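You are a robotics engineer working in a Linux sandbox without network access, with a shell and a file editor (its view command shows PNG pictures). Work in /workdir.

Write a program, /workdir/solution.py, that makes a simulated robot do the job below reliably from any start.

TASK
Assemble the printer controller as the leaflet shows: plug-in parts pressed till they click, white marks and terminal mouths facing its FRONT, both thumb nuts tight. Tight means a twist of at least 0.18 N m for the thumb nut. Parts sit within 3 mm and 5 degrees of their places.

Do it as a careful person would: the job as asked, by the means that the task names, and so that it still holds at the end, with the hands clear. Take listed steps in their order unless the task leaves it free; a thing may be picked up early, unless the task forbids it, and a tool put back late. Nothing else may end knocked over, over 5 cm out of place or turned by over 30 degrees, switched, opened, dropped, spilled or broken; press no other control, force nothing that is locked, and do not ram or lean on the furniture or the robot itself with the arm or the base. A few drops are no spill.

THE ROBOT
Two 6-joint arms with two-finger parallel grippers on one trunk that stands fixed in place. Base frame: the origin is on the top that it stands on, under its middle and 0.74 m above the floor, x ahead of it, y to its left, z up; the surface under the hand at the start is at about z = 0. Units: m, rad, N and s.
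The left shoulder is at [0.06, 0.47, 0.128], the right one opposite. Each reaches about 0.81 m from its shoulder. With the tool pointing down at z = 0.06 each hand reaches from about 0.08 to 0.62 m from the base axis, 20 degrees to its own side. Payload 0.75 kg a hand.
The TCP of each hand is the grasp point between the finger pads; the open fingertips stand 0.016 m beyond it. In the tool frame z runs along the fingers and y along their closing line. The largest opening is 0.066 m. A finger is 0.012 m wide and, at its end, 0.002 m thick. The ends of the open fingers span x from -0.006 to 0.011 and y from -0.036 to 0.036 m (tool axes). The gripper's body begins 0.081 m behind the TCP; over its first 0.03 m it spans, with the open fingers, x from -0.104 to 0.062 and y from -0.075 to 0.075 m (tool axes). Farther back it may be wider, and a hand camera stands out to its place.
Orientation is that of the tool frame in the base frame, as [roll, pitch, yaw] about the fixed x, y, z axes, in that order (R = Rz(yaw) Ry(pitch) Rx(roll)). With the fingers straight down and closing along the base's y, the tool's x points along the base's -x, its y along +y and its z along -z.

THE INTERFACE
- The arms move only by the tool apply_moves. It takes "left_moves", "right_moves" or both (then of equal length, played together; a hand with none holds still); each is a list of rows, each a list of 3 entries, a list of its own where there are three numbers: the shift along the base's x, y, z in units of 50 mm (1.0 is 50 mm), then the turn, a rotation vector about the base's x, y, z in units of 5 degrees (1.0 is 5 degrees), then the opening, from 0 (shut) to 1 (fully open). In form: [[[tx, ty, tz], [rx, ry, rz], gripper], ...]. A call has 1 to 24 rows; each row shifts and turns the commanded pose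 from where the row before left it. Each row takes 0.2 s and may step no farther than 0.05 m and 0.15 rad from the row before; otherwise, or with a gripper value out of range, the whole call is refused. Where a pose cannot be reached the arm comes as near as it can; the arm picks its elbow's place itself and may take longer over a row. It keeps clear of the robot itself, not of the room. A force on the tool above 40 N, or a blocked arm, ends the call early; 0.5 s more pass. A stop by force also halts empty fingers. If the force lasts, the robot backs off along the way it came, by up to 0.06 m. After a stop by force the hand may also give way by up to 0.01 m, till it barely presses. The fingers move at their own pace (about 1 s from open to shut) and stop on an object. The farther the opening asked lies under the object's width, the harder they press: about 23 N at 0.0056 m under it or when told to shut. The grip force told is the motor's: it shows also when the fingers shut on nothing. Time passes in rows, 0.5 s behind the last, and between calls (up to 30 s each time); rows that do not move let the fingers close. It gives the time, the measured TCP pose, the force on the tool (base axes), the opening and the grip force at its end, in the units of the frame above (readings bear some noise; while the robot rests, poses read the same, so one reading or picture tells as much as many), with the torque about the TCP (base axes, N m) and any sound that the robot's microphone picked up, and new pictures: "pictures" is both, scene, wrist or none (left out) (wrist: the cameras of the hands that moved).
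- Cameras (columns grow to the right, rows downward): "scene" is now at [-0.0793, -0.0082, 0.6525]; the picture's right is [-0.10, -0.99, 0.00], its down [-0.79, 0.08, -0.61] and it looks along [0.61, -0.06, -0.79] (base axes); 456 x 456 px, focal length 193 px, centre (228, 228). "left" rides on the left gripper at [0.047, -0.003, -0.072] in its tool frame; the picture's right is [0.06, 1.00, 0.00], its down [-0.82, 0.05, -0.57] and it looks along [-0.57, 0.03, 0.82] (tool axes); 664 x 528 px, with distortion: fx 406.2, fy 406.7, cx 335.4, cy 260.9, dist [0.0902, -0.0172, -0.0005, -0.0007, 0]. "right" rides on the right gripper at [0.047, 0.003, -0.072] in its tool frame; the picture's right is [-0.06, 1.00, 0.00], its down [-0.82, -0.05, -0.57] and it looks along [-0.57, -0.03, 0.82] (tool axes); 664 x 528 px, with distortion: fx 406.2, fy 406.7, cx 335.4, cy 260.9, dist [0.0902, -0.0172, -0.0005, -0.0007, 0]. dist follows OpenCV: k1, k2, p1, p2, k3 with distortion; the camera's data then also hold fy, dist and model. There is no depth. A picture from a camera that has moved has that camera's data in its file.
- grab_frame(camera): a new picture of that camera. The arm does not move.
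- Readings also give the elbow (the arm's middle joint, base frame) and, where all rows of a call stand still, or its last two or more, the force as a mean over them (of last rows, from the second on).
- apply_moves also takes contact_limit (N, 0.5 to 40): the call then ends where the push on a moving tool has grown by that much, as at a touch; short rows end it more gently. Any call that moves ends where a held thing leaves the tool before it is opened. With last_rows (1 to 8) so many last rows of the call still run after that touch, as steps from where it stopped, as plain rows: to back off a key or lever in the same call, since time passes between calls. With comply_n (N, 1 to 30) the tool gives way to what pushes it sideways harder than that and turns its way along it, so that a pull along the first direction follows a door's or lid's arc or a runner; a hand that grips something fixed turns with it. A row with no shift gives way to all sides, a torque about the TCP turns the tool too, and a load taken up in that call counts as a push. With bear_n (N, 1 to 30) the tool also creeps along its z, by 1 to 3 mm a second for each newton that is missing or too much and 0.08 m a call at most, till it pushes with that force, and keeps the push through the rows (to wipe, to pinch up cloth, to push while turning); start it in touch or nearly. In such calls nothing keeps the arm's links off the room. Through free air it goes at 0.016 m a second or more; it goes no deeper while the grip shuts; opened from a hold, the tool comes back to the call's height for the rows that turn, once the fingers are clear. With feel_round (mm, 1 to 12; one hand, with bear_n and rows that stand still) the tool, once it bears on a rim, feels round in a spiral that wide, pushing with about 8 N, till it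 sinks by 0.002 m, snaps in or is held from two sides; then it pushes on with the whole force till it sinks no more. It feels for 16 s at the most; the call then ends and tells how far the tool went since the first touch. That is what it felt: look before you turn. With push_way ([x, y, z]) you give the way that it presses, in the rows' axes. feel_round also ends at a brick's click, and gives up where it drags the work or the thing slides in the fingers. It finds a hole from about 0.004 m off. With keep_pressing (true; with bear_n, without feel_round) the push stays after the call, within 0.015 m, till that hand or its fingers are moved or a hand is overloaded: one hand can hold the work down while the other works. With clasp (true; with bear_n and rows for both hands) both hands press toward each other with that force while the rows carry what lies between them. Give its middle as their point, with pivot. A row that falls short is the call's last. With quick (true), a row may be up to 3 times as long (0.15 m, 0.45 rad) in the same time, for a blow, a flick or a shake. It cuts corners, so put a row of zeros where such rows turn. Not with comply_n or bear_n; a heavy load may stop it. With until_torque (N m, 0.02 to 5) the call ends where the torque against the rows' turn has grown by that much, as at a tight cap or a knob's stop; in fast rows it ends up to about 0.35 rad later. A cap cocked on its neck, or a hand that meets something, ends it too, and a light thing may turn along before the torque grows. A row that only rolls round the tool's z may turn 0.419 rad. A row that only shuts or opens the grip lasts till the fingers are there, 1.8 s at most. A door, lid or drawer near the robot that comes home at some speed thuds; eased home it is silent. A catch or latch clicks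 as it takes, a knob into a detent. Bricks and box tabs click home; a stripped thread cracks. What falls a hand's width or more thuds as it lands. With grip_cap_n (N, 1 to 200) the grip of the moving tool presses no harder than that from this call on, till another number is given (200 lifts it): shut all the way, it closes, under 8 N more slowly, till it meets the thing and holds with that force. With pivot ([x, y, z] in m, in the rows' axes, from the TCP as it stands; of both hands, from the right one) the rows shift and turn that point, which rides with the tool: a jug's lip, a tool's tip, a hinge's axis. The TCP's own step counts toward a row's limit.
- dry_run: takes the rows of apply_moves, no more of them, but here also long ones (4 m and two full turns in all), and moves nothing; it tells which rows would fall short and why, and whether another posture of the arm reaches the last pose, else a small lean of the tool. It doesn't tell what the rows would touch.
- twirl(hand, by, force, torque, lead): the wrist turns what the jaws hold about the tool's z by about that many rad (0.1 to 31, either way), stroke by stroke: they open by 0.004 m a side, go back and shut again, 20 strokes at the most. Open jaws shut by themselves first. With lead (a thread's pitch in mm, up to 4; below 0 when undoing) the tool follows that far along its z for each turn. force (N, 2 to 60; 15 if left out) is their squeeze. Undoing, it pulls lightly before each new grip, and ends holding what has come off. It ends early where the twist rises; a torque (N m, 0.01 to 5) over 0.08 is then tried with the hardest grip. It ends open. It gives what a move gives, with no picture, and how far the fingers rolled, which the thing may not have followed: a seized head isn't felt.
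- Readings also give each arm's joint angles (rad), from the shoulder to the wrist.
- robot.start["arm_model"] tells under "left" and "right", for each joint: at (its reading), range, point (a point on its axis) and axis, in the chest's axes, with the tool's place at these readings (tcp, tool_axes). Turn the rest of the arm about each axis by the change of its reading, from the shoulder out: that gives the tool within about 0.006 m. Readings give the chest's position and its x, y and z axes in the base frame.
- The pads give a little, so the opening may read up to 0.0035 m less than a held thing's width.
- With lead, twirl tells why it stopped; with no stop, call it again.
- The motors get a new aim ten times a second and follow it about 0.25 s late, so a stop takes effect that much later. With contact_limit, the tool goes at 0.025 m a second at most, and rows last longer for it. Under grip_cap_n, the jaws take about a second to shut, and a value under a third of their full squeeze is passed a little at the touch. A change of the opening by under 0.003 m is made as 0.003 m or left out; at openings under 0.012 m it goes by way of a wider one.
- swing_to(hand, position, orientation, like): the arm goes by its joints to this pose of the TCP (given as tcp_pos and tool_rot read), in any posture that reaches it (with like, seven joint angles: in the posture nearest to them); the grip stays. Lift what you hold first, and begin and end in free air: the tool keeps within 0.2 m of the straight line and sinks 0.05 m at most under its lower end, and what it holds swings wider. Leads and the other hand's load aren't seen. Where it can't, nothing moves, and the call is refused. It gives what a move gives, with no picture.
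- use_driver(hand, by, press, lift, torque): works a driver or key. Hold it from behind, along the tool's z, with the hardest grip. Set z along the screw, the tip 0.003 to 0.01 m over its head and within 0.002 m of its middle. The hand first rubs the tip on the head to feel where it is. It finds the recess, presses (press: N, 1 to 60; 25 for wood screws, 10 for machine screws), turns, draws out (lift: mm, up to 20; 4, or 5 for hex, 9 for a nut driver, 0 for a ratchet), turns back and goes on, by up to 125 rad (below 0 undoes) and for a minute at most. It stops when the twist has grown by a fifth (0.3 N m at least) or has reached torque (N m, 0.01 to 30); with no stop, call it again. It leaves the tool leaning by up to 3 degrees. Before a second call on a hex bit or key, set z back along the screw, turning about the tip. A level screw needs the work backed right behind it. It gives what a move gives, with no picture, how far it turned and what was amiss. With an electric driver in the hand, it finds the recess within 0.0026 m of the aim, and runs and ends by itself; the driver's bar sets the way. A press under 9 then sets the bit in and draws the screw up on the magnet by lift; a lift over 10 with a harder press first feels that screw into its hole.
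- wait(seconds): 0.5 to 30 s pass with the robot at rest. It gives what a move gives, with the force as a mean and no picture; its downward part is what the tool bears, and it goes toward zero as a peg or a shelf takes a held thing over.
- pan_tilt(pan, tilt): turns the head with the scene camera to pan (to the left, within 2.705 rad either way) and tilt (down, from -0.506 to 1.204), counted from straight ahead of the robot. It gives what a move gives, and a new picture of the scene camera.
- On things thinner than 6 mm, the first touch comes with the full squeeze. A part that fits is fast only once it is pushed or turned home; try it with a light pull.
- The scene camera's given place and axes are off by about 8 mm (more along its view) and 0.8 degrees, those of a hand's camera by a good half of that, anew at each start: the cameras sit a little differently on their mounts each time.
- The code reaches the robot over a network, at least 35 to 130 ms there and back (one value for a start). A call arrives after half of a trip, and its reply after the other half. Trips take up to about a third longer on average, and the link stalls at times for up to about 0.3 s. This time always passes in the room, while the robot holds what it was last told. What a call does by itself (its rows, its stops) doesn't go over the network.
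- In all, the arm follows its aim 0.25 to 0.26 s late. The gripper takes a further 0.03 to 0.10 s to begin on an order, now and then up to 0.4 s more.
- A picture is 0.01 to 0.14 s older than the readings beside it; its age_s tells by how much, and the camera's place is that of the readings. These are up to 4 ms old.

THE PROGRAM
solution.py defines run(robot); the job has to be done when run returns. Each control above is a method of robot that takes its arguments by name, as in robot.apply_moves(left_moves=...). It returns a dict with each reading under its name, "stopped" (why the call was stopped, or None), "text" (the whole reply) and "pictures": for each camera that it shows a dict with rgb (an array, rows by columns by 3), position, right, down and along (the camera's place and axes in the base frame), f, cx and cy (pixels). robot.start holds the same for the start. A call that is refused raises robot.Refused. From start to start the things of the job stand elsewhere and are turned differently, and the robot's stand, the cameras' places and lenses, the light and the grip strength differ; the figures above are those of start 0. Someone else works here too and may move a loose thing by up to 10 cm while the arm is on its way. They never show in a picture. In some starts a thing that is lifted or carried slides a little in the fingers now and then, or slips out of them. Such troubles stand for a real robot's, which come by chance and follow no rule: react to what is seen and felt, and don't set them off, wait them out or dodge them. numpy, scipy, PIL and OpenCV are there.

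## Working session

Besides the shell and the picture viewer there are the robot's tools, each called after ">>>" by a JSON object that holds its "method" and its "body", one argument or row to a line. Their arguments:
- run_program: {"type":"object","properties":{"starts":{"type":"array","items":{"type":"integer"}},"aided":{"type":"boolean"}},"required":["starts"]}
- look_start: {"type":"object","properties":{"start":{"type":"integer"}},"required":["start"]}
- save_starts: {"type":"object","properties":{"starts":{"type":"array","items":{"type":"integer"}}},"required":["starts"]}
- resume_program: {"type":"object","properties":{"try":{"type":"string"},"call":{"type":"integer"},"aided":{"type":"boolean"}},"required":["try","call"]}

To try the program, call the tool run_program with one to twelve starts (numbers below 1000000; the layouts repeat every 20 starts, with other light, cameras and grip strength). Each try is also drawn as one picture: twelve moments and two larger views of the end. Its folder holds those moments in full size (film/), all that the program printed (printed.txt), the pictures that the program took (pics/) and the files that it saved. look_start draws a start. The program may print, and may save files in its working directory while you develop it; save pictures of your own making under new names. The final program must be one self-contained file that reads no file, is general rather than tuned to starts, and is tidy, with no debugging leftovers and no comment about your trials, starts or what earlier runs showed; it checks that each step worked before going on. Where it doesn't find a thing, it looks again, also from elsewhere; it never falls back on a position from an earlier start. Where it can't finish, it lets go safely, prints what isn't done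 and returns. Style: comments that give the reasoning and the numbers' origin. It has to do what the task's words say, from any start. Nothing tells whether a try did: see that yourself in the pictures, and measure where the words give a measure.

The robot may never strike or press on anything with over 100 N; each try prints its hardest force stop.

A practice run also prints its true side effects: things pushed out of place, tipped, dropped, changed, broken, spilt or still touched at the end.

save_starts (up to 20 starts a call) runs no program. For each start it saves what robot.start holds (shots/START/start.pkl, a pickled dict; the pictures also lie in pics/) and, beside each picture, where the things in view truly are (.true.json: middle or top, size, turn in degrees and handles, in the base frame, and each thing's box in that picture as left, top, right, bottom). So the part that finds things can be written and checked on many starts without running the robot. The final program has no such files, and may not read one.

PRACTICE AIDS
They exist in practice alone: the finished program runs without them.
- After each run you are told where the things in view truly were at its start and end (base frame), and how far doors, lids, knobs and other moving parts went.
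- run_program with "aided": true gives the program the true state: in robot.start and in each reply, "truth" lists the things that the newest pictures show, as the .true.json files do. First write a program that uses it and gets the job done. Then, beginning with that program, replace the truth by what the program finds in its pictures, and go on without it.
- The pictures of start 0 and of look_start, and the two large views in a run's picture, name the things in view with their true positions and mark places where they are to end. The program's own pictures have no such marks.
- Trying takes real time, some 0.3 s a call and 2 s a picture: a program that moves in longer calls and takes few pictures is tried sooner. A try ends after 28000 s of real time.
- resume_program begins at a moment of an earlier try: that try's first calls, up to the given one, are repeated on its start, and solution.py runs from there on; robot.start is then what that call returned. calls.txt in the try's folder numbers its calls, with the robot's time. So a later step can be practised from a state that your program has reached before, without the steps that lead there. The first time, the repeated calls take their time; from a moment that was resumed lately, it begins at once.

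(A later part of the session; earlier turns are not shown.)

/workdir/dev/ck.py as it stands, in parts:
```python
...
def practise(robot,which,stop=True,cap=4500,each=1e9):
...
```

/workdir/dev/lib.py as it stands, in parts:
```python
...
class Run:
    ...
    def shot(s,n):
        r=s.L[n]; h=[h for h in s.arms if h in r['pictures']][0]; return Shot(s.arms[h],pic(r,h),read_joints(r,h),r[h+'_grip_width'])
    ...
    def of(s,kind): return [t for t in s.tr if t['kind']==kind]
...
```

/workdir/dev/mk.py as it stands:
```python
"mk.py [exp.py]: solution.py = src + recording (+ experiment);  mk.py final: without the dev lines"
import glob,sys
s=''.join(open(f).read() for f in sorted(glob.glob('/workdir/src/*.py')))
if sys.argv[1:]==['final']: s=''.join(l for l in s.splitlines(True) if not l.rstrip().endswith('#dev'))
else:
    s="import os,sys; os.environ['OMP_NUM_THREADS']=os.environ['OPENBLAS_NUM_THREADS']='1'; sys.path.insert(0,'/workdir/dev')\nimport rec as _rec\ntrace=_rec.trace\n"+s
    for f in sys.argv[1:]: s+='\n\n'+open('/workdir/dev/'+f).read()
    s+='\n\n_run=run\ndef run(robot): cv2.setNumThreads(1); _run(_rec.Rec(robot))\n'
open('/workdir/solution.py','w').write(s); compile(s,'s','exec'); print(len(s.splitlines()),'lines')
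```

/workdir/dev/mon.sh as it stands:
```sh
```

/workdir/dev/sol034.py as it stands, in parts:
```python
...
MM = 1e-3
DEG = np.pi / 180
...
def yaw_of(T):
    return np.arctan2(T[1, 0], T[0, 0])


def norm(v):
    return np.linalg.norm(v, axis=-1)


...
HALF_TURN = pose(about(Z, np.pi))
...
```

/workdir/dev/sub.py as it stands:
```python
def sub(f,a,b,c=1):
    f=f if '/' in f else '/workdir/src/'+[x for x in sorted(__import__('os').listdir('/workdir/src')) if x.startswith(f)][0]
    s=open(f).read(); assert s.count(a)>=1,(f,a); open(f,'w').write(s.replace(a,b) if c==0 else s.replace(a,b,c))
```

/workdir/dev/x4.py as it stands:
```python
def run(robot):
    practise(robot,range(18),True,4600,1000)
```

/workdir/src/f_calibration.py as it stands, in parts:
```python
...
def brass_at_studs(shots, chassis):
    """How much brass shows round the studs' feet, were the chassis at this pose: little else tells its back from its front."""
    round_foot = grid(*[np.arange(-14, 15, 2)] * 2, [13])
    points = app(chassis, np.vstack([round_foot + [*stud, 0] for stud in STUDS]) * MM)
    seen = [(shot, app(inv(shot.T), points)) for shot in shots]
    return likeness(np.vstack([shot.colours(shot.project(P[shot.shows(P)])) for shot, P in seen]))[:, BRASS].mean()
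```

```bash
cd /workdir; sed -n 292,358p src/m_job.py; cat src/j_grasps.py
```

```text
        """Press a plug till it snaps home; at most 25 N are needed, and the robot stops at 40 N.

        One that is cocked jams, so it is rocked in small steps to take it through the upright.
        """
        move = self.move
        arm = move.arm
        if arm.snaps or angle(arm.tool[:3, 2], -Z) > PRESSING_LEAN + 3 * DEG:
            return
        self.presses += 1
        arm.bear(28, rows=12)
        self.note("pressed")  #dev
        upright = arm.tool[:3, :3]
        for lean in (0, 3, 6, 9, 0, -3, -6, -9, 0):
            if not arm.snaps and -2 * CATCH < move.offset[2] < CATCH + MM:
                step = lean * DEG + rotvec(upright @ arm.tool[:3, :3].T) @ upright[:, 1]
                arm.bear(27, rows=5 if lean else 10, to=self.turned_about_foot(step * upright[:, 1]))
                self.note("rocked")  #dev
        arm.bear(2)

    def insert(self, seat):
        move = self.move
        arm, kind = move.arm, move.kind
        # Feeling for the studs would tip the board. It is offered to each side instead, by the play of its holes.
        for aside in 1.3 * MM * np.array([0 * X, Y, -Y, X, -X]) if kind is MAIN_BOARD else np.zeros((3, 3)):
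            if self.enter(seat, aside):
                move.docked = True
                if kind in PLUGS:
                    self.press()
                if kind not in PLUGS or arm.snaps or move.offset[2] < CATCH + 2 * MM:
                    break
            move.docked = False
            arm.relax()
            arm.withdraw(self.room())
        else:
            raise Trouble(f"the {kind.name} does not go in")
        if kind is NUT:
            self.screw_down()
        elif kind not in PLUGS:
            if move.offset[2] > 8 * MM:
                # The board has still to pass the chassis's rim, 2.5 mm above its seat.
                over = shifted(move.end, 4.5 * MM * Z) @ inv(move.held)
                arm.relax()
                arm.slide_to(over, .004)
                arm.settle(over, move.held[:3, 3], side=.5 * MM, tries=4)
                self.note("over")  #dev
            arm.bear(4, rows=6)
            self.note("down")  #dev

    def stays_on_nut(self, since):
        """Fingers that slip round a nut soon wander off it."""
        arm = self.move.arm
        return arm.width > self.move.width - 3.5 * MM and norm((arm.tool - since)[:2, 3]) < 4 * MM

    def tighten(self):
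        """Go on in small steps and read the twist after each, as with a torque wrench; whether it was reached."""
        arm = self.move.arm
        start, twists = arm.tool, []
        while len(twists) < 14 and arm.q[5] < STROKE + .15 and self.stays_on_nut(start):
            arm.roll(.04)
            twists.append(arm.twist)
            trace("twist", twist=arm.twist, q=arm.q[5], lag=arm.slack[5], width=arm.width, off=(arm.tool - start)[:3, 3])  #dev
            # Single readings scatter by 0.03 N m.
            if len(twists) > 2 and np.mean(twists[-3:]) > TWIST:
                return True
        return False

    def over_nut(self, axis, height):


# ----------------------------------------------------------------- grasps
TIP = np.array([3.5, 0, 16]) * MM       # the middle of the fingers' ends, in the tool frame
# A nut is turned about the tool's z, but the pads hold it best about their middle.
NUT_AXIS = 1.3 * MM * X


class Grasps:
    """The ways to hold a kind of part: tool poses in its frame, with width and cost.

    The fingers close along one of its axes and come from any side. A grasp
    counts if the pads get a fair patch of flat face, and nothing that stands
    out farther is within 1.5 mm of their outline.
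    """

    def __init__(self, kind):
        tools, widths, areas = [], [], []
        offsets = grid([-2.5, 0, 2.5], [0], [-1, 1.5, 4, 7]) * MM
        if kind is NUT:
            offsets[:, 0] = offsets[:, 0] * .2 + TIP[0] - NUT_AXIS[0]
        approaches = DOWN @ about(Y, np.arange(48) * 7.5 * DEG)
        if not kind.round:
            approaches = np.vstack([other @ approaches @ half for other in rot([0 * X, X * np.pi / 2, Z * np.pi / 2])
                                    for half in about(Z, [0, np.pi])])
        for grip in kind.grips:
            cloud = skin(kind.pieces, 1)
            cloud = cloud[norm(cloud - grip) < .035] - grip
            for R in approaches:
                x, y, z = np.moveaxis(np.float32(cloud @ R)[None] - np.float32(offsets - TIP)[:, None], -1, 0) / MM
                out = np.maximum(z - 16, np.maximum(-1.6 - .366 * (16 - z) - x, x - 8.5 - .172 * (16 - z)))
                lo, hi = np.where(out < 1.5, y, 99).min(1), np.where(out < 1.5, y, -99).max(1)
                area = np.minimum(*(np.sum((out < -.7) & (abs(y - end[:, None]) < .5), 1) for end in (lo, hi)))
                for k in np.flatnonzero((area >= 10) & (hi - lo < 50)):
                    tools.append(pose(R, grip + R @ (offsets[k] - TIP + (lo[k] + hi[k]) / 2 * MM * Y)))
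                    widths.append((hi[k] - lo[k]) * MM)
                    areas.append(area[k])
        self.tools, self.widths, self.areas = np.array(tools), np.array(widths), np.array(areas)
        self.costs = 8 / np.sqrt(np.minimum(self.areas, 130)) - .7


@functools.cache
def grasps_of(kind):
    return Grasps(kind)


def hand_cost(room, tools, widths, gap=0.):
    """The cost of the hand's lean and of its nearness to things, with the fingers at these widths or a gap beyond."""
    lean = angle(tools[:, :3, 2], -Z)
    cost = np.where(lean < 56 * DEG, (lean / (45 * DEG)) ** 2, np.inf)
    for batch in np.array_split(np.flatnonzero(np.isfinite(cost)), len(tools) // 200 + 1):
        T = np.float32(tools[batch])
        palm = app(T, np.float32(PALM_SKIN))
        free = room.clear(palm, 8, 6) & room.clear(palm - .04 * T[:, None, :3, 2], 8, 6)
        cost[batch] += np.where(free, .4 * ~room.clear(palm, 16, 12), np.inf)
        batch, T = batch[free], T[free]
        shut = np.hstack([app(T, np.float32(FINGER_SKIN * [1, side, 1])) for side in (-1, 1)])
        outward = np.repeat(np.float32([-1, 1]), len(FINGER_SKIN))[:, None] * T[:, None, :3, 1]
        holding = shut + np.float32(widths[batch, None, None] / 2) * outward
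        wide = holding + np.float32(gap) * outward
        free = room.clear(wide, 1, .3) & room.clear(holding, 1, .3)     # nothing else may come between them
        cost[batch] += np.where(free, .3 * ~room.clear(wide, 2, 1.8) + .3 * ~room.clear(wide, 4, .3), np.inf)
    return cost


def reach_cost(arm, tools):
    """The cost of nearness to the joints' limits, at these poses and some way above them."""
    q = arm.joints_for(np.stack([tools, shifted(tools, .03 * Z)]))
    return np.where(arm.usable(q, -.1).all(0), .5 * ~within_limits(q, 0).all(0) + .3 * ~within_limits(q, .2).all(0), np.inf)


GAPS = (3.5 * MM, 2 * MM)       # between each finger and the part, before it is gripped
RELEASE_GAP = 1.8 * MM
# A push down on leaning fingers bends the soft wrist, and so jams the part.
PRESSING_LEAN = 17 * DEG


def option_costs(arms, room, kind, poses, gaps, which=slice(None)):
    """For each arm and grasp: the least cost of the hand at one of these poses of the part, that pose and the gap."""
    grasps = grasps_of(kind)
    tools = poses[:, None] @ grasps.tools[which]
    widths = np.broadcast_to(grasps.widths[which], tools.shape[:2])
    cost = np.full((len(gaps), len(poses), len(arms), tools.shape[1]), np.inf)
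    steep = np.nonzero(tools[..., 2, 2] < -.55)
    if len(steep[0]):
        reach = np.array([reach_cost(arm, tools[steep]) for arm in arms]).T
        near = np.isfinite(reach).any(1)
        i, j = steep[0][near], steep[1][near]
        for k, gap in enumerate(gaps):
            cost[k, i, :, j] = reach[near] + (hand_cost(room, tools[i, j], widths[i, j], gap) + .7 * k)[:, None]
    return cost


class Move:
    """One arm takes the part, seen as lying at start, by a grasp and brings it to end.

    held is the part's pose in the tool frame: at first as planned, then as seen.
    """
    # Between the pads a part can only slide, or turn about the closing line.
    SLIDES = grid(np.arange(-5, 5.1, .5), [0], np.arange(-6, 6.1, .5)) * MM
    TURNS = np.array([0, -6, 6, -12, 12, -18, 18, -26, 26]) * DEG

    def __init__(self, cost, arm, kind, g, start, gap, end, final):
        grasps = grasps_of(kind)
        self.cost, self.arm, self.kind, self.start, self.gap, self.end, self.final = cost, arm, kind, start, gap, end, final
        self.grasp, self.width, self.held = grasps.tools[g], grasps.widths[g], inv(grasps.tools[g])
        self.docked = False     # whether it is in its seat or on its stud, and so must not be carried off
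        self.felt = self.marks = self.downs = None

    @property
    def fits_fingers(self):
        """The pads give, so the opening reads about 1 mm under the part's width."""
        return abs(self.arm.width + MM - self.width) < 2.5 * MM

    @property
    def foot(self):
        """Where the middle of the part's lower end is to go."""
        ends = app(self.end, [[0, 0, 0], [0, 0, 2 * self.kind.middle[2]]])
        return ends[ends[:, 2].argmin()]

    @property
    def offset(self):
        """How far it now is from there."""
        return app(self.arm.tool @ self.held @ inv(self.end), self.foot) - self.foot

    def rests_at(self, height):
        """Touch tells that the part is no higher than this. A slide away from the camera hardly shows in its picture."""
        down = -max(self.offset[2] - height, 0) * self.arm.tool[2, :3]
        self.held, self.felt = shifted(self.held, down), shifted(self.felt, down)

    def in_tool_frame(self, shot):
        view = copy.copy(shot)
        view.T = self.arm.mount
        return view, view.creases()

    def memorise(self, shot):
        """Note the part's edges as they show when the fingers have just shut on it."""
        view, creases = self.in_tool_frame(shot)
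        self.felt, self.downs, M = self.held, [-self.arm.tool[2, :3]], inv(view.T) @ self.held
        px = np.argwhere(view.cover(self.kind.pieces, M, 2) & (abs(creases) > .85))[:, ::-1]
        px = px[::len(px) // 300 + 1]
        depth, face = self.kind.solid.cast(M, view.rays(px))
        depth = np.where(face < 0, app(M, self.kind.middle)[2], depth)
        self.marks = app(inv(M), view.rays(px) * depth[:, None]), view.at(creases, px)

    def compare(self, shot):
        """Update held if the part has moved in the fingers since then; whether it is recognised.

        The model's edges alone fit false poses too well in so close a view. They count
        for less than the noted ones, and any movement has to pay for itself, the more so
        if it is not the way that the part's weight has pulled since the last look.
        """
        (view, creases), solid = self.in_tool_frame(shot), self.kind.solid

        def support(M, points, edges, by=0):
            px = view.project(app(M, points) + (self.SLIDES @ view.T[:3, :3])[:, None]) + by
            return np.maximum((view.at(creases, px) * np.conj(edges)).real, 0) / (len(edges) + 10)

        turned, scores = [nudge(self.felt, np.r_[0, 0, 0, turn * Y], TIP - .004 * Z) for turn in self.TURNS], []
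        for M in inv(view.T) @ np.array(turned):
            i, normal, _ = solid.edges(view, M)
            i, normal = i[::len(i) // 200 + 1], normal[::len(i) // 200 + 1]
            drawn = np.max([support(M, solid.points[i], (normal @ [1, 1j]) ** 2, by * normal) for by in (-1, 0, 1)], 0)
            scores.append(.3 * drawn.sum(1) + .7 * support(M, *self.marks).sum(1))
        self.downs = [self.downs[-1], -self.arm.tool[2, :3]]
        astray = np.min([norm(self.SLIDES - np.maximum(self.SLIDES @ down, 0)[:, None] * down)
                         for down in unit(np.array(self.downs) * [1, 0, 1])], 0)
        worth = np.array(scores) - (.012 * norm(self.SLIDES) + .03 * astray) / MM - .004 * abs(self.TURNS)[:, None] / DEG
        turn, slide = np.unravel_index(worth.argmax(), worth.shape)
        if turn or norm(self.SLIDES[slide]) > 1.2 * MM:
            self.felt = shifted(turned[turn], self.SLIDES[slide])
        sag = .04 if solid.radius > .05 else .01
        fit = Fit(solid, [view], self.felt, (5, 3, 2), (.0007, .0005, .0007, .01, sag, .01), TIP)
        change = gap_between(fit.T, self.held, TIP)
        trace("held", T=fit.T, T0=self.held, agreed=fit.agreed, count=fit.count, width=self.arm.width, near=scores[turn][slide], slide=self.SLIDES[slide], turn=self.TURNS[turn])  #dev
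        if scores[turn][slide] < .2 and fit.agreed < .55:
            return False
        if norm(change[:3]) > .4 * MM or norm(change[3:]) > 1.5 * DEG:
            self.held = fit.T
        return True


def plan_move(arms, room, part, seat, spots, doubt):
    """The first move of the cheapest way from where the part lies to its seat, or None.

    Where no one grasp suits both ends, or only an awkward one, the part is first
    set down at one of the spots: turned, stood up or within the other arm's reach.
    doubt is added at random to the costs, so that a second try differs from the first.
    """
    kind, grasps = part.kind, grasps_of(part.kind)
    starts, seats = part.T @ kind.turns, seat @ kind.turns
    taking = option_costs(arms, room, kind, starts, GAPS)
    seating = 1.5 * option_costs(arms, room, kind, seats, [RELEASE_GAP])[0]
    lean = angle((seat @ grasps.tools)[:, :3, 2], -Z)
    if kind is NUT:
        seating[..., lean > DEG] = np.inf
    elif kind in PLUGS:     # a leaning hand has to let go and take it again to press it
        seating += 1.5 * (lean > PRESSING_LEAN)
    rng = np.random.default_rng(int(doubt * 100))
    take = taking.min((0, 1)) + grasps.costs + doubt * rng.random(len(grasps.costs))
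    give = seating.min(0) + .5 * grasps.costs

    def move(cost, a, g, end, final):
        gap, start = np.unravel_index(taking[:, :, a, g].argmin(), taking.shape[:2])
        return Move(cost, arms[a], kind, g, starts[start], GAPS[gap], end, final)

    a, g = np.unravel_index((take + give).argmin(), take.shape)
    best = move(take[a, g] + give[a, g], a, g, seats[seating[:, a, g].argmin()], True)
    setting_down, bare = 2., Room([])
    if best.cost < setting_down + take.min() + give.min() or kind.solid.radius > .05 or not len(spots):
        return best if np.isfinite(best.cost) else None
    places = np.array([flat(*spot, yaw) for spot in spots for yaw in np.arange(12) * 30 * DEG])

    def via(T, before, gap):
        """Costs by place, arm and grasp, for the few grasps that suit both the bare floor and the other end."""
        some = np.flatnonzero(np.isfinite(before).any(0) & ((T @ grasps.tools)[:, 2, 2] < -.55))
        rough = before[:, some] + hand_cost(bare, T @ grasps.tools[some], grasps.widths[some])
        some = some[np.unique(np.argsort(rough)[:, :20])]
        return some, before[:, some] + option_costs(arms, room, kind, places @ T, [gap], some)[0]

    # The second move goes to the seat, or else stands the part up for a third one.
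    second = give + .5 * grasps.costs
    for rest, tipping in kind.rests:
        for release, awry in kind.releases(rest, tipping) if rest[2, 2] > .99 else ():
            standing = hand_cost(bare, release @ grasps.tools, grasps.widths, GAPS[0])
            second = np.minimum(second, standing + awry + grasps.costs + setting_down + 1)
    for rest, tipping in kind.rests:
        if tipping < 14 * DEG and not kind.round:
            continue
        # Where even that would not do, each step toward upright counts as progress.
        onward = np.min([via(rest @ same, second, GAPS[0])[1].min((1, 2), initial=14 + 5 * Part(kind, rest).tilt)
                         for same in kind.alike], 0) + doubt * rng.random(len(places))
        for release, awry in kind.releases(rest, tipping):
            some, cost = via(release, take, GAPS[0])
            if len(some):
                cost += onward[:, None, None] + setting_down + awry + (tipping < 14 * DEG)     # it may roll
                k, a, g = np.unravel_index(cost.argmin(), cost.shape)
                if cost[k, a, g] < best.cost:
                    best = move(cost[k, a, g], a, some[g], places[k] @ release, False)
    return best if np.isfinite(best.cost) else None
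```

```bash
cd /workdir/dev; cat v18.py; cat u5.py; cat sub.py; grep -n "brass_at_studs" -A22 ../src/*.py | head -90
```

```text
"replay compare with the present code: v18.py run[:from-to]"
from t6 import *
import lib
got=[]
lib.trace=lambda kind,**kw: got.append(kw) if kind=='held' else None
def replay(d,lo=0,hi=1e9,all_=False):
    R=Run(d); arms=as_arms(R); m=None
    for i,t in enumerate(R.tr):
        if t['kind']=='move': mv=t; m=None
        if not lo<=t['n']<=hi: continue
        if t['kind']=='gripped':
            nx=[u for u in R.tr[i+1:] if u['kind'] in('held','move')][:1]
            if not nx or nx[0]['kind']!='held': continue
            a=arms[mv['side']]; m=Move.__new__(Move); m.arm,m.kind,m.held=a,KIND[mv['name']],nx[0]['T0']; a.q=read_joints(R.L[t['n']],a.side); m.memorise(R.shot(t['n'])); h0=m.held
        if t['kind']=='held' and m:
            a.q=read_joints(R.L[t['n']],a.side); a.width=t['width']; m.compare(R.shot(t['n'])); g=got[-1]
            old,new=((app(T,m.kind.middle)-app(h0,m.kind.middle))[[0,2]]/MM for T in (t['T'],g['T']))
            if all_ or norm(old-new)>1: print(d[-11:],t['n'],m.kind.name[:6],'g',(-a.tool[2,[0,2]]).round(1),'old',old.round(1),'%.2f %.2f'%(t['near'],t['agreed']),'new',new.round(1),'%.2f %.2f'%(g['near'],g['agreed']),flush=True)
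for d in sys.argv[1:]:
    for e in sorted(glob.glob('/workdir/runs/'+d+'*')): replay(e)
"offline first survey: u5.py runs"
from t6 import *
import lib
rej=[]
def tr_(kind,**kw):
    if kind=='rejected': rej.append(kw)
lib.trace=tr_
for run in sys.argv[1:]:
    R=Run(run); b=B(as_arms(R),dict(R.places),[],R.leaflet); b.glances=0; st=R.of('stock')[0]; rej.clear()
    f=[t for t in R.of('found') if t['n']<st['n']]
    if f: b.places['chassis']=flat(*f[-1]['T'][:2,3],KIT_TOP,yaw_of(f[-1]['T']))
    ns=[m for m in R.pics if m<=st['n']]; c=R.of('calibrated')[0]['n']
    cal=[m for m in ns if m<=c and 'right' in R.L[m]['pictures']]; rest=ns[len(ns)-(st['shots']-len(cal)):]
    shots=[R.shot(m) for m in cal+rest]; t0=time.time()
    b.take_stock(shots,grid(*(np.arange(a,c,.003) for a,c in zip(*b.USUAL)),[0]))
    names=[p.kind.name[:4] for p in b.parts]
    print(run,len(b.parts),'%.0fs'%(time.time()-t0),{n:names.count(n) for n in dict.fromkeys(names)},[((p.middle/MM).round().tolist(),int(p.tilt/DEG),round(p.worth,2),round(p.agreed,2),round(p.lead,2)) for p in b.parts if p.kind is NUT])
    print('    rej',' '.join('%s(%.0f,%.0f)%.2f'%(t['part'] and t['part'][0][:4],*t['point'][:2]/MM,t['part'][2] if t['part'] else 0) for t in rej),flush=True)
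def sub(f,a,b,c=1):
    f=f if '/' in f else '/workdir/src/'+[x for x in sorted(__import__('os').listdir('/workdir/src')) if x.startswith(f)][0]
    s=open(f).read(); assert s.count(a)>=1,(f,a); open(f,'w').write(s.replace(a,b) if c==0 else s.replace(a,b,c))
../src/f_calibration.py:136:def brass_at_studs(shots, chassis):
../src/f_calibration.py-137-    """How much brass shows round the studs' feet, were the chassis at this pose: little else tells its back from its front."""
../src/f_calibration.py-138-    round_foot = grid(*[np.arange(-14, 15, 2)] * 2, [13])
../src/f_calibration.py-139-    points = app(chassis, np.vstack([round_foot + [*stud, 0] for stud in STUDS]) * MM)
../src/f_calibration.py-140-    seen = [(shot, app(inv(shot.T), points)) for shot in shots]
../src/f_calibration.py-141-    return likeness(np.vstack([shot.colours(shot.project(P[shot.shows(P)])) for shot, P in seen]))[:, BRASS].mean()
--
../src/k_bench.py:98:        self.places["chassis"] = max(chassis, chassis @ HALF_TURN, key=lambda T: brass_at_studs(shots, T))
../src/k_bench.py-99-        return shots
../src/k_bench.py-100-
../src/k_bench.py-101-    def evidence(self, shots):
../src/k_bench.py-102-        """What these pictures show beyond the known things. The studs come last: they stand out of the plates."""
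../src/k_bench.py-103-        things = [(KIT[1:] if pieces is KIT else pieces, T) for pieces, T in self.things()]
../src/k_bench.py-104-        return [Evidence(shot, things + [(CHASSIS[-2:], self.places["chassis"])]) for shot in shots]
../src/k_bench.py-105-
../src/k_bench.py-106-    def take_stock(self, shots, points):
../src/k_bench.py-107-        """Put the small parts that these pictures show at these points in the place of those known there."""
../src/k_bench.py-108-        tree = cKDTree(points[:, :2])
../src/k_bench.py-109-        known = [part for part in self.parts if tree.query(part.middle[:2])[0] <= 3 * MM]
../src/k_bench.py-110-        self.parts = [part for part in self.parts if part not in known]
../src/k_bench.py-111-        self.hints = [hint for hint in self.hints if tree.query(hint[1][:2])[0] > 3 * MM]
../src/k_bench.py-112-        found, hints = find_parts(self.evidence(shots), self.room(self.parts), points, known)
../src/k_bench.py-113-        self.parts += [part for part in found if all(norm(part.middle - old.middle) > .009 for old in self.parts)]
../src/k_bench.py-114-        self.hints += hints
../src/k_bench.py-115-        trace("stock", parts=[(p.kind.name, p.T, p.worth, p.agreed, p.lead) for p in found], shots=len(shots))  #dev
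../src/k_bench.py-116-
../src/k_bench.py-117-    def survey(self, lower, upper, distance=.23, shots=()):
../src/k_bench.py-118-        """Look at every point of this stretch of table from two sides, and find the parts there."""
../src/k_bench.py-119-        arm = self.left if lower[1] + upper[1] > .08 else self.right
../src/k_bench.py-120-        self.make_way_for(arm)
```

```bash
cd /workdir; cat src/k_bench.py
```

```text
# ------------------------------------------------------------------ bench

class Bench:
    """What is known of the table: the arms' errors, the large things and the small parts."""
    USUAL = (-.06, -.46), (.58, .2)     # the small parts' half of the kit board and the table round it

    def __init__(self, robot):
        self.robot = robot
        self.arms = {side: Arm(robot, side) for side in SHOULDER}
        self.left, self.right = self.arms.values()
        self.places, self.leaflet = {}, None
        self.parts, self.hints = [], []     # hints are spots of a part's colour that no part fitted
        self.mounted = []                   # pairs of a kind and its pose on the chassis
        self.absent = None                  # the large thing that is in a hand
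        self.glances = 0                    # seeds the choice of viewpoints, so that each look differs

    def things(self, without=()):
        things = [(ROBOT, np.eye(4)), (LEAFLET, self.leaflet)]
        things += [(LANDMARKS[name].pieces, T) for name, T in self.places.items() if name not in (*without, self.absent)]
        things += [(kind.pieces, self.places["chassis"] @ T) for kind, T in self.mounted]
        return things + [(part.kind.pieces, part.T) for part in self.parts if part not in without]

    def room(self, without=()):
        return Room(self.things(without))

    def park(self, arm):
        if not arm.parked:
            arm.park(self.room())

    def make_way_for(self, arm):
        self.park(self.left if arm is self.right else self.right)

    def look_over(self):
        """With the arms out of the way, find the large things from the head."""
        unknown = Room([(ROBOT, np.eye(4)), ([block(350, 0, 500, 900, 0, 80, DARK)], np.eye(4))])
        for arm in self.arms.values():
            arm.park(unknown)
        for pan, tilt in ((0, 1.05), (0, .9), (.2, 1.15), (-.2, 1.15)):
            self.robot.pan_tilt(pan=pan, tilt=tilt)
            self.robot.wait(seconds=.5)
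            found = overview(self.robot.grab_frame(camera="scene")["pictures"]["scene"])
            if found:
                view, self.places = found
                self.leaflet = find_leaflet(view, self.places["kit"]).T
                return
        raise Trouble("the kit is not in sight")

    def varied_shots(self, arm, targets, count):
        """Pictures of these places from postures as unlike each other as can be."""
        room = self.room()
        q, _ = arm.viewpoints(room, np.repeat(targets, 400, 0), .25, 32)
        q = q[abs(q[:, 5]) < 2]
        weighed, chosen = q * [4, 3, 2, 1.5, 2, 1], [arm.effort(q).argmin()]
        while len(chosen) < count:
            chosen.append(norm(weighed[:, None] - weighed[chosen]).min(1).argmax())
        shots = arm.look_from(room, q[chosen], 32)
        if len(shots) < count - 2:
            raise Trouble("the kit cannot be looked at")
        return shots

    def bare_points(self):
        """Points of the kit board on which none of the large things stands."""
        points = app(self.places["kit"], grid(np.arange(-.35, .351, .01), np.arange(-.13, .131, .01), [0]))
        return points[self.room().height(points, 16) < KIT_TOP + MM]

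    def calibrate(self):
        """Let each hand camera look at the large things, and so find their places and the arms' errors."""
        arms, rough, bare = list(self.arms.values()), dict(self.places), self.bare_points()
        kit = rough["kit"]
        middle, shots, sightings = self.places["chassis"][:3, 3], [], []
        for arm, side in ((self.left, -1), (self.right, 1)):
            targets = np.vstack([app(self.places["kit"], [(side * x, y, 0) for x in (.2, .28) for y in (-.06, .04)]), middle])
            own = self.varied_shots(arm, targets, 8)
            if arm is self.left:
                self.park(arm)
            seen = [(shot, app(inv(shot.T), bare)) for shot in own]
            arm.white = arm.white * bare_colour(np.vstack([s.colours(s.project(P[s.shows(P)])) for s, P in seen]))
            sightings += sight_fingers([shot.refresh() for shot in own])
            shots += own
        known, votes = list(sightings), dict.fromkeys(self.places, 0)
        adjust(arms, self.places, rough, sightings)
        for shot in shots:
            unsure = len({id(s.q) for s in sightings if s.arm is shot.arm}) < 4
            sightings += sight_landmarks(shot.refresh(), self.places, votes, unsure)
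            for name in [name for name in votes if votes[name] < 0]:
                votes[name], rough[name] = -votes[name], rough[name] @ HALF_TURN
                for s in sightings:
                    s.M = s.M @ HALF_TURN if s.name == name else s.M
            adjust(arms, self.places, rough, sightings)
        # Now that the arms are known, every match starts close to the truth.
        sightings = known + [s for shot in shots for s in sight_landmarks(shot.refresh(), self.places, votes, False)]
        misses = norm(adjust(arms, self.places, rough, sightings))
        self.leaflet = self.places["kit"] @ (HALF_TURN if rough["kit"][:3, 0] @ kit[:3, 0] < 0 else np.eye(4)) @ inv(kit) @ self.leaflet
        trace("calibrated", arms={a.side: (a.given_mount, a.errors, a.white) for a in arms}, places=dict(self.places), leaflet=self.leaflet, misses=misses, votes=votes, names=[(s.arm.side, s.name) for s in sightings])  #dev
        shots, chassis = [shot.refresh() for shot in shots], self.places["chassis"]
        self.places["chassis"] = max(chassis, chassis @ HALF_TURN, key=lambda T: brass_at_studs(shots, T))
        return shots

    def evidence(self, shots):
        """What these pictures show beyond the known things. The studs come last: they stand out of the plates."""
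        things = [(KIT[1:] if pieces is KIT else pieces, T) for pieces, T in self.things()]
        return [Evidence(shot, things + [(CHASSIS[-2:], self.places["chassis"])]) for shot in shots]

    def take_stock(self, shots, points):
        """Put the small parts that these pictures show at these points in the place of those known there."""
        tree = cKDTree(points[:, :2])
        known = [part for part in self.parts if tree.query(part.middle[:2])[0] <= 3 * MM]
        self.parts = [part for part in self.parts if part not in known]
        self.hints = [hint for hint in self.hints if tree.query(hint[1][:2])[0] > 3 * MM]
        found, hints = find_parts(self.evidence(shots), self.room(self.parts), points, known)
        self.parts += [part for part in found if all(norm(part.middle - old.middle) > .009 for old in self.parts)]
        self.hints += hints
        trace("stock", parts=[(p.kind.name, p.T, p.worth, p.agreed, p.lead) for p in found], shots=len(shots))  #dev

    def survey(self, lower, upper, distance=.23, shots=()):
        """Look at every point of this stretch of table from two sides, and find the parts there."""
        arm = self.left if lower[1] + upper[1] > .08 else self.right
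        self.make_way_for(arm)
        self.glances += 1
        room, rng, shots = self.room(), np.random.default_rng(self.glances), list(shots)
        points = grid(*(np.arange(a, b, .02) for a, b in zip(lower, upper)), [0])
        points = points[room.height(points) < HIGHEST_FLOOR]
        points[:, 2] = room.height(points) + .008
        arm.set_opening(arm.OPEN)
        q, cameras = arm.viewpoints(room, rng.choice(points, 1500), distance, 32, self.glances)
        cameras = np.vstack([np.reshape([shot.T for shot in shots], (-1, 4, 4)), cameras])
        P, eyes = np.float32(app(inv(cameras), points)), cameras[:, :3, 3]
        sees = (shots or [arm.look()])[0].shows(P) & (norm(P) < distance + .07) & room.in_sight(eyes, points)
        ways, first, count = unit(eyes[:, None] - points), np.zeros_like(points), np.zeros(len(points))
        chosen = []
        for k in range(len(shots) + min(25, len(q))):
            news = sees & (count < 2) & (np.sum(ways * first, -1) < np.cos(15 * DEG))
            if k >= len(shots):
                k = news.sum(1).argmax()
                if news[k].sum() < 3:
                    break
                chosen.append(q[k - len(shots)])
            first[news[k]] = ways[k, news[k]]
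            count += news[k]
        shots += arm.look_from(room, chosen, 32)
        self.take_stock(shots, grid(*(np.arange(a, b, .003) for a, b in zip(lower, upper)), [0]))

    def look_round(self, point):
        """Survey as far as someone may have moved a part, or as it may have bounced."""
        self.survey(point[:2] - .12, point[:2] + .12, .19)

    def close_shots(self, point, count=3, distance=.14, unlike=(), unlisted=()):
        """Pictures of this point from near by, from sides well apart from each other and from earlier shots."""
        self.glances += 1
        room, options = Room(unlisted, self.room()), []
        top = np.append(point[:2], max(point[2], room.height(point)))
        for arm in self.arms.values():
            if not len(arm.load):
                q, cameras = arm.viewpoints(room, np.tile(point, (1500, 1)), distance + np.arange(1500) % 3 * .02, 16, self.glances)
                free = room.in_sight(cameras[:, :3, 3], top[None])[:, 0]
                options.append((min(free.sum(), 300) * (1 if arm.parked else 2.5), arm, q[free], cameras[free, :3, 3] - point))
        _, arm, q, ways = max(options, key=lambda option: option[0])
        if len(q) < 10:
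            if distance > .33:
                raise Trouble("a place cannot be looked at")
            return self.close_shots(point, count, distance + .03, unlike, unlisted)
        self.make_way_for(arm)
        arm.withdraw(room)
        arm.opening, shots = arm.OPEN, list(unlike)
        for _ in range(count):
            apart = np.min([np.full(len(q), 40 * DEG)] + [angle(ways, shot.T[:3, 3] - point) for shot in shots], 0)
            # From straight above, neither a part's height nor its lean would show; 40 mm farther off costs as much as 7 degrees.
            k = (apart - .15 * arm.effort(q) - abs(angle(ways, Z) - 30 * DEG) - 3 * norm(ways)).argmax()
            arm.travel(room, q[k])
            shots.append(arm.look())
        return shots

    def inspect(self, point, kind):
        """The part of this kind at the point, or None; its neighbours are noted too."""
        points, shots = grid(*[np.arange(-.04, .04, .003)] * 2, [0]), []
        for _ in range(2):
            shots = self.close_shots(point, unlike=shots)
            self.take_stock(shots, points[norm(points) < .04] + point * [1, 1, 0])
            near = [part for part in self.parts if part.kind is kind and norm(part.middle - point) < .03]
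            part = min(near, key=lambda part: norm(part.middle - point), default=None)
            if part is None or part.lead > .1 and part.agreed > .55:
                break
        return part

    def searches(self, kind):
        """The looks to take for a kind of part, ever farther afield; after each survey its likeliest new hints."""
        (x, y), tried = self.places["chassis"][:2, 3], [np.ones(3)]
        for stretch in (None, self.USUAL, ((x - .1, y - .13), (x + .1, y + .13), .17), ((-.06, .1), (.62, .5)),
                        ((.15, -.7), (.7, -.4)), ((-.06, -.46), (.3, .1), .18), ((.28, -.46), (.62, .1), .18)):
            if stretch:
                yield functools.partial(self.survey, *stretch)
            hints = sorted((hint for hint in self.hints if hint[0] in kind.colours), key=lambda hint: -hint[2].agreed)
            for k, (_, point, part) in enumerate(hints[:6]):
                if norm(np.array(tried) - point).min() > .02 and (part.agreed > .4 or stretch and k < 2):
                    tried.append(point)
                    yield functools.partial(self.inspect, point, kind)

    def solid_of(self, name):
        if name != "chassis":
            return LANDMARKS[name]
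        return Solid(CHASSIS + [piece for kind, T in self.mounted for piece in moved(kind.pieces, T)], 2)

    def find_again(self, name):
        """Find a large thing within 0.13 m and 45 degrees of how it was last seen."""
        solid, point = self.solid_of(name), self.places[name][:3, 3]
        last = flat(*point, yaw_of(self.places[name]))
        steps = grid(*[np.arange(-.13, .131, .004)] * 2, np.arange(-45, 46, 3) * DEG)
        moves = pose(about(Z, steps[:, 2]), steps * [1, 1, 0])
        for distance in (.26, .32):
            shots = self.close_shots(point, 2, distance)
            # Most of their edges run along x, so they also fit fairly well when shifted that way.
            fits = [Fit(solid, shots, self.places[name] @ pose(p=x * X), (12, 8, 5, 3, 2), (.01, .05)) for x in (0, -.012, .012)]
            if max(fit.agreed for fit in fits) < .6:
                for shot in shots:
                    M = inv(shot.T) @ last
                    fits += [Fit(solid, shots, shot.T @ change @ M, (16, 12, 8, 5, 3, 2), (.02, .2))
                             for change in best_changes(shot, [(solid, last)], M @ moves @ inv(M), 4)]
            fit = max(fits, key=lambda fit: fit.merit * (fit.count > 150))
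            trace("found", name=name, T=fit.T, T0=self.places[name], agreed=fit.agreed, count=fit.count)  #dev
            if fit.agreed > .48 and fit.count > 150:
                self.places[name] = flat(*fit.T[:2, 3], KIT_TOP, yaw_of(fit.T)) if name == "chassis" else fit.T
                return fit.T
        raise Trouble(f"the {name} is not in sight")

    def spots(self):
        """Free, level places to set a part down at: one that both arms reach, and one for each alone."""
        room = self.room()
        points = grid(np.arange(.12, .5, .01), np.arange(-.35, .351, .01), [0])
        points[:, 2] = room.height(points)
        ring = grid(*[np.arange(-.02, .021, .01)] * 2, [0])
        level = (room.height(points[:, None] + ring).min(1) > points[:, 2] - MM) & (points[:, 2] < KIT_TOP + MM)
        points = points[level & (room.height(points, 32) < points[:, 2] + MM)]
        crowded = .05 * (room.height(points, 50) > points[:, 2] + .012)
        return [points[(norm(points[:, :2] - near) + crowded).argmin()] for near in ((.24, 0), (.3, -.2), (.3, .2))]
```

```bash
cd /workdir/dev; nproc; ls ../runs | tail -25 | tr '\n' ' '; cat > e.py <<'EOF'
from sub import sub
sub('j_grasps','''        worth = np.array(scores) - (.012 * norm(self.SLIDES) + .03 * astray) / MM - .004 * abs(self.TURNS)[:, None] / DEG''',
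'''        worth = np.array(scores) - .012 * norm(self.SLIDES) / MM - np.minimum(.03 * astray / MM, .08) - .004 * abs(self.TURNS)[:, None] / DEG''')
EOF
python e.py; python mk.py ck.py x4.py; python lint.py; cat t6.py | head -30; cat lib.py | head -50
```

```text
2
030_start23 030_start24 030_start27 030_start29 030_start31 030_start32 030_start34 030_start35 030_start39 031_start20 031_start39 032_start20 033_start20 034_start33 034_start36 034_start38 034_start40 034_start43 034_start47 034_start51 034_start52 034_start54 034_start59 035_start52 036_start0 2693 lines
unused local a in rod
unused local solid in find_leaflet
unused local group in adjust
unused local key in adjust
unused local change in sight_landmarks
unused local round_foot in brass_at_studs
unused local points in brass_at_studs
unused local middle in skin
unused local rng in route
unused local arch in route
unused local colours in explain
unused local ground in find_parts
unused local chosen in find_parts
unused local bare in calibrate
unused local side in calibrate
unused local things in evidence
unused local tree in take_stock
unused local crowded in spots
unused layout
from lib import *
class B(Job):
    def __init__(s,arms,places,parts,leaflet):
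        s.arms,s.places,s.parts,s.leaflet,s.mounted,s.absent,s.hints=arms,places,parts,leaflet,[],None,[]; s.left,s.right=arms["left"],arms["right"]; s.left.snaps=s.right.snaps=0
def as_arms(R):
    out={}
    for h,k in R.arms.items():
        a=Arm.__new__(Arm); a.__dict__.update(k.__dict__); a.barred=np.full((1,5),9.); a.load=np.zeros((0,3)); a.opening=a.width=.066; a.q=PARKED[h]; out[h]=a
    return out
def chain_of(b,part,seat,show=True):
    out=[]; arms=list(b.arms.values())
    for _ in range(6):
        m=plan_move(arms,b.room([part]),part,b.place_of(seat),b.spots(),0)
        if m is None: out.append('NONE'); break
        out.append('%.1f%s w%.0f %d>%d%s'%(m.cost,m.arm.side[0],m.width/MM,angle((m.start@m.grasp)[:3,2],-Z)/DEG,angle((m.end@m.grasp)[:3,2],-Z)/DEG,'!' if m.final else ' t%d'%(angle(m.end[:3,2],Z)/DEG)))
        if m.final: break
        T=m.end; rest=min((r for r,_ in part.kind.rests),key=lambda r:angle(T[2,:3],(r@part.kind.turns)[:,2,:3]).min()); k=angle(T[2,:3],(rest@part.kind.turns)[:,2,:3]).argmin()
        R=turn_onto(T[:3,:3]@(rest@part.kind.turns[k])[2,:3],Z)@T[:3,:3]; mid=app(T,part.kind.middle); part=Part(part.kind,pose(p=[*mid[:2],b.room([part]).height(mid)])@part.kind.on_floor(R))
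    return ' | '.join(out)
def bench(run,upto):
    R=Run(run); b=B(as_arms(R),{k:R.places[k] for k in('kit','chassis')},[],R.leaflet); b.mounted=[(MAIN_BOARD,BOARD_ON_CHASSIS)]
    for s in SEATS[1:upto]: b.mounted.append((s.kind,inv(b.places['chassis'])@b.place_of(s)))
    return R,b
if __name__=='__main__':
  for k in map(int,sys.argv[1:]):
    R,b=bench('025_start10',k); seat=SEATS[k]; kind=seat.kind
    for rest,tip in kind.rests:
        for yaw in (0,120):
            t=time.time(); print(kind.name,rest[:3,2].round(1),yaw,chain_of(b,Part(kind,flat(.2,-.33,0,yaw*DEG)@rest),seat),'%.0fs'%(time.time()-t),flush=True)
import os; os.environ['OMP_NUM_THREADS']=os.environ['OPENBLAS_NUM_THREADS']='1'
import glob, pickle, time, sys
for _f in sorted(glob.glob('/workdir/src/*.py')): exec(compile(open(_f).read(),_f,'exec'))
from rec import load, pic, trace, traces
np.set_printoptions(precision=2,suppress=True,linewidth=200)
def save(n,im): cv2.imwrite('/workdir/pics/'+n+'.png',np.ascontiguousarray(im[:,:,::-1]))
def tile(ims,n):
    h=max(i.shape[0] for i in ims); w=max(i.shape[1] for i in ims)
    ims=[np.pad(i,((0,h-i.shape[0]),(0,w-i.shape[1]),(0,0))) for i in ims]; ims+=[np.zeros_like(ims[0])]*(-len(ims)%n)
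    return np.vstack([np.hstack(ims[k:k+n]) for k in range(0,len(ims),n)])
def readT(r,h): return pose(Rotation.from_euler('xyz',r[h+'_tool_rot']).as_matrix(),r[h+'_tcp_pos'])
def camT(p):
    u,_,v=np.linalg.svd(np.array([p['right'],p['down'],p['along']]).T); return pose(u@v,p['position'])
def draw(v,items=(),k=1,gamma=.75,im=None,at=None,half=60):
    "items: (solid,T world); at: crop round this world point"
    o=np.zeros(2); src=v.rgb
    if at is not None:
        o=np.clip(np.round(v.pixels(at)),0,v.size)-half; src=np.pad(src,((half,half),(half,half),(0,0)))[int(o[1])+half:int(o[1])+3*half,int(o[0])+half:int(o[0])+3*half]
    im=cv2.resize((255*(src/255.)**gamma).astype(np.uint8),None,fx=k,fy=k,interpolation=cv2.INTER_CUBIC)
    for S,T in items:
        M=inv(v.T)@T; i,n,m=S.edges(v,M)
        for u in (v.project(app(M,S.points[i]))-o+.5)*k-.5: cv2.circle(im,(int(round(u[0])),int(round(u[1]))),0,(255,255,0),-1)
    return im
def fitcad(make,P,free,sets,reaches=(4,3,3,2,2),step=1.,leeway=(.002,.05),prior=1.):
    "sets: [views,T,args]; poses free, shape shared"
    P=dict(P); nf=len(free)
    for reach in reaches:
        H=np.eye(nf)/prior**2; g=np.zeros(nf); ag=[]; cache={}
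        for st in sets:
            A=[];Bm=[];W=[];E=[]; vs,T,args=st[:3]; lw=st[3] if len(st)>3 else leeway
            f=Fit.__new__(Fit); f.T=T; f.pivot=None; pairs=[]
            for v,a in zip(vs,args or [()]*len(vs)):
                if a not in cache:
                    S=Solid(make(P,*a),step); d=[]
                    for k in free:
                        e=(Solid(make({**P,k:P[k]+.01},*a),1e3).ends-S.ends)/.01; d.append(e[S.edge,0]*(1-S.share[:,None])+e[S.edge,1]*S.share[:,None])
                    cache[a]=S,np.array(d).reshape(nf,-1,3)
                S,d=cache[a]
                if f.pivot is None: f.pivot=app(T,S.middle)
                M=inv(v.T)@T; i,n,m=S.edges(v,M)
                if len(i)<8: continue
                px=v.project(app(M,S.points[i])); off,sure=seek_edges(v,px,n,m,reach); e,J,_=f.misses(v,S.points[i],n,px+off[:,None]*n,sure)
                A.append(J); Bm.append(np.einsum('ni,kni->nk',J[:,:3]@T[:3,:3],d[:,i])); W.append(sure/(1+(e/max(.7,.4*reach))**2)**2/4); E.append(e)
            if not A: continue
            A,Bm,W,E=map(np.concatenate,(A,Bm,W,E)); Ai=np.linalg.inv(A.T@(A*W[:,None])+np.diag(np.repeat(lw,6//len(lw))**-2.)); C=A.T@(Bm*W[:,None]); b=A.T@(W*E)
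            H+=Bm.T@(Bm*W[:,None])-C.T@Ai@C; g+=Bm.T@(W*E)-C.T@Ai@b; ag.append((st,Ai,C,b,f.pivot,np.mean((abs(E)<1)&(W>.02))))
        dx=np.linalg.solve(H,g)
        for k,a in zip(free,dx): P[k]+=a
        for st,Ai,C,b,pv,_ in ag: st[1]=nudge(st[1],Ai@(b-C@dx),pv)
    sd=np.sqrt(np.diag(np.linalg.inv(H)))
```

```bash
cd /workdir/dev; cat > v19.py <<'EOF'
"brass_at_studs on recorded calibrations"
from lib import *
for d in sys.argv[1:]:
    for e in sorted(glob.glob('/workdir/runs/'+d+'*')):
        R=Run(e); c=R.of('calibrated')[0]['n']
        shots=[R.shot(m) for m in R.pics if m<=c and any(h in R.L[m]['pictures'] for h in('left','right'))]
        T=R.places['chassis']; print(e[-12:],len(shots),'%.3f %.3f'%(brass_at_studs(shots,T),brass_at_studs(shots,T@HALF_TURN)),'yaw %.0f'%(yaw_of(T)/DEG),flush=True)
EOF
(timeout 280 python v19.py 034 030_start2 > /tmp/v19.txt 2>&1 &) ; timeout 280 python v18.py 034_start54 034_start38 034_start51; cat /tmp/v19.txt
```

```text
034_start54 548 blue f g [-0.6  0.8] old [ 1.5 -3. ] 0.47 0.34 new [ 0.8 -0. ] 0.45 0.30
034_start54 558 blue f g [-0.6  0.8] old [-2.5 -4.9] 0.53 0.79 new [-3.2 -3.8] 0.55 0.85
034_start54 568 blue f g [-0.5  0.9] old [-3.6 -2. ] 0.59 0.56 new [-4.3 -0.8] 0.59 0.60
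034_start54 1145 pillar g [0.3 1. ] old [-0.6 -1.3] 0.24 0.50 new [-0.4 -0.2] 0.21 0.27
034_start54 1151 pillar g [0.3 1. ] old [-0.3 -1.6] 0.22 0.48 new [0.2 0.1] 0.21 0.29
034_start54 1152 pillar g [0.3 1. ] old [-0.3 -1.6] 0.23 0.50 new [0.1 0.1] 0.22 0.27
034_start38 551 red fu g [-0.7  0.7] old [-1.  -1.7] 0.47 0.76 new [-2.5  1.8] 0.47 0.77
034_start38 559 red fu g [-0.7  0.7] old [-1.  -1.7] 0.49 0.71 new [-2.5  1.8] 0.48 0.77
034_start38 569 red fu g [-0.7  0.7] old [-0.7 -1.5] 0.40 0.50 new [-2.3  1.8] 0.39 0.61
034_start38 573 red fu g [-0.7  0.7] old [-1.  -1.7] 0.48 0.76 new [-2.5  1.8] 0.48 0.82
034_start38 580 red fu g [-0.7  0.7] old [-0.3 -0.8] 0.47 0.55 new [-2.1  1.9] 0.45 0.42
034_start38 595 red fu g [0.1 1. ] old [-0.4 -0.9] 0.46 0.83 new [-2.2  1.8] 0.50 0.74
034_start38 628 red fu g [-0.6  0.8] old [ 2.2 -2.1] 0.39 0.64 new [1.2 0.3] 0.31 0.54
034_start38 637 red fu g [-0.6  0.8] old [ 2.2 -2.1] 0.52 0.65 new [0.6 1.8] 0.45 0.72
034_start38 647 red fu g [-0.6  0.8] old [ 2.2 -2.1] 0.38 0.69 new [0.6 1.8] 0.37 0.62
034_start38 657 red fu g [-0.6  0.8] old [ 2.2 -2.1] 0.47 0.69 new [0.6 1.8] 0.47 0.81
034_start38 669 red fu g [-0.6  0.8] old [ 2.2 -2.1] 0.36 0.67 new [0.5 1.7] 0.37 0.77
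034_start38 811 blue f g [0.1 1. ] old [2.1 1.9] 0.47 0.86 new [-0.2  7.1] 0.49 0.53
034_start38 946 blue f g [-0.5  0.9] old [ 0.9 -2.6] 0.39 0.62 new [-0.2 -0.1] 0.35 0.78
034_start38 950 blue f g [-0.5  0.9] old [ 0.9 -2.5] 0.37 0.50 new [-0.2 -0.1] 0.39 0.88
034_start38 966 blue f g [-0.5  0.9] old [ 0.9 -2.5] 0.32 0.62 new [-0.2 -0.1] 0.32 0.67
034_start38 981 blue f g [0.1 1. ] old [ 1.1 -6.5] 0.37 0.00 new [-0.4 -0.2] 0.35 1.00
034_start38 1499 pillar g [0.3 1. ] old [-1.9  1.6] 0.30 0.35 new [-0.2 -0.1] 0.26 0.14
034_start38 1507 pillar g [0.3 1. ] old [-2.1  1.2] 0.31 0.38 new [-0.4 -0.4] 0.28 0.29
034_start51 752 blue f g [-0.7  0.7] old [ 1.1 -1.5] 0.59 0.88 new [0.5 0.1] 0.56 0.87
034_start51 759 blue f g [-0.7  0.7] old [ 1.1 -1.5] 0.59 0.62 new [0.5 0.1] 0.59 0.56
034_start51 771 blue f g [-0.7  0.7] old [ 1.4 -1.3] 0.62 0.58 new [0.2 2.2] 0.65 0.68
034_start51 776 blue f g [-0.7  0.7] old [ 1.4 -1.4] 0.60 0.51 new [0.1 2. ] 0.60 0.46
034_start51 1113 blue f g [-0.1  1. ] old [-1.   1.9] 0.56 0.75 new [-0.2 -0.1] 0.53 0.78
/034_start33 16 0.119 0.000 yaw 79
/034_start36 16 0.139 0.000 yaw -90
/034_start38 16 0.128 0.000 yaw -89
/034_start40 16 0.101 0.000 yaw -84
/034_start43 16 0.124 0.000 yaw -91
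/034_start47 16 0.135 0.000 yaw -91
/034_start51 16 0.109 0.000 yaw -89
/034_start52 16 0.000 0.128 yaw 91
/034_start54 16 0.135 0.000 yaw -90
/034_start59 16 0.117 0.000 yaw -90
/030_start20 16 0.110 0.000 yaw -84
/030_start23 16 0.132 0.000 yaw -91
/030_start24 16 0.138 0.000 yaw -90
/030_start27 16 0.153 0.000 yaw -91
/030_start29 16 0.136 0.000 yaw -91
```

```bash
cd /workdir/dev; cat > x8.py <<'EOF'
def run(robot):
    practise(robot,[0,1,6,7,13,14,15,16,17],True,2900,800)
EOF
python mk.py ck.py x8.py; df -h /workdir | tail -1; ps aux | grep -c mon.sh
```

```text
2693 lines
/dev/vda        252G  9.8G   72G  13% /
2
```

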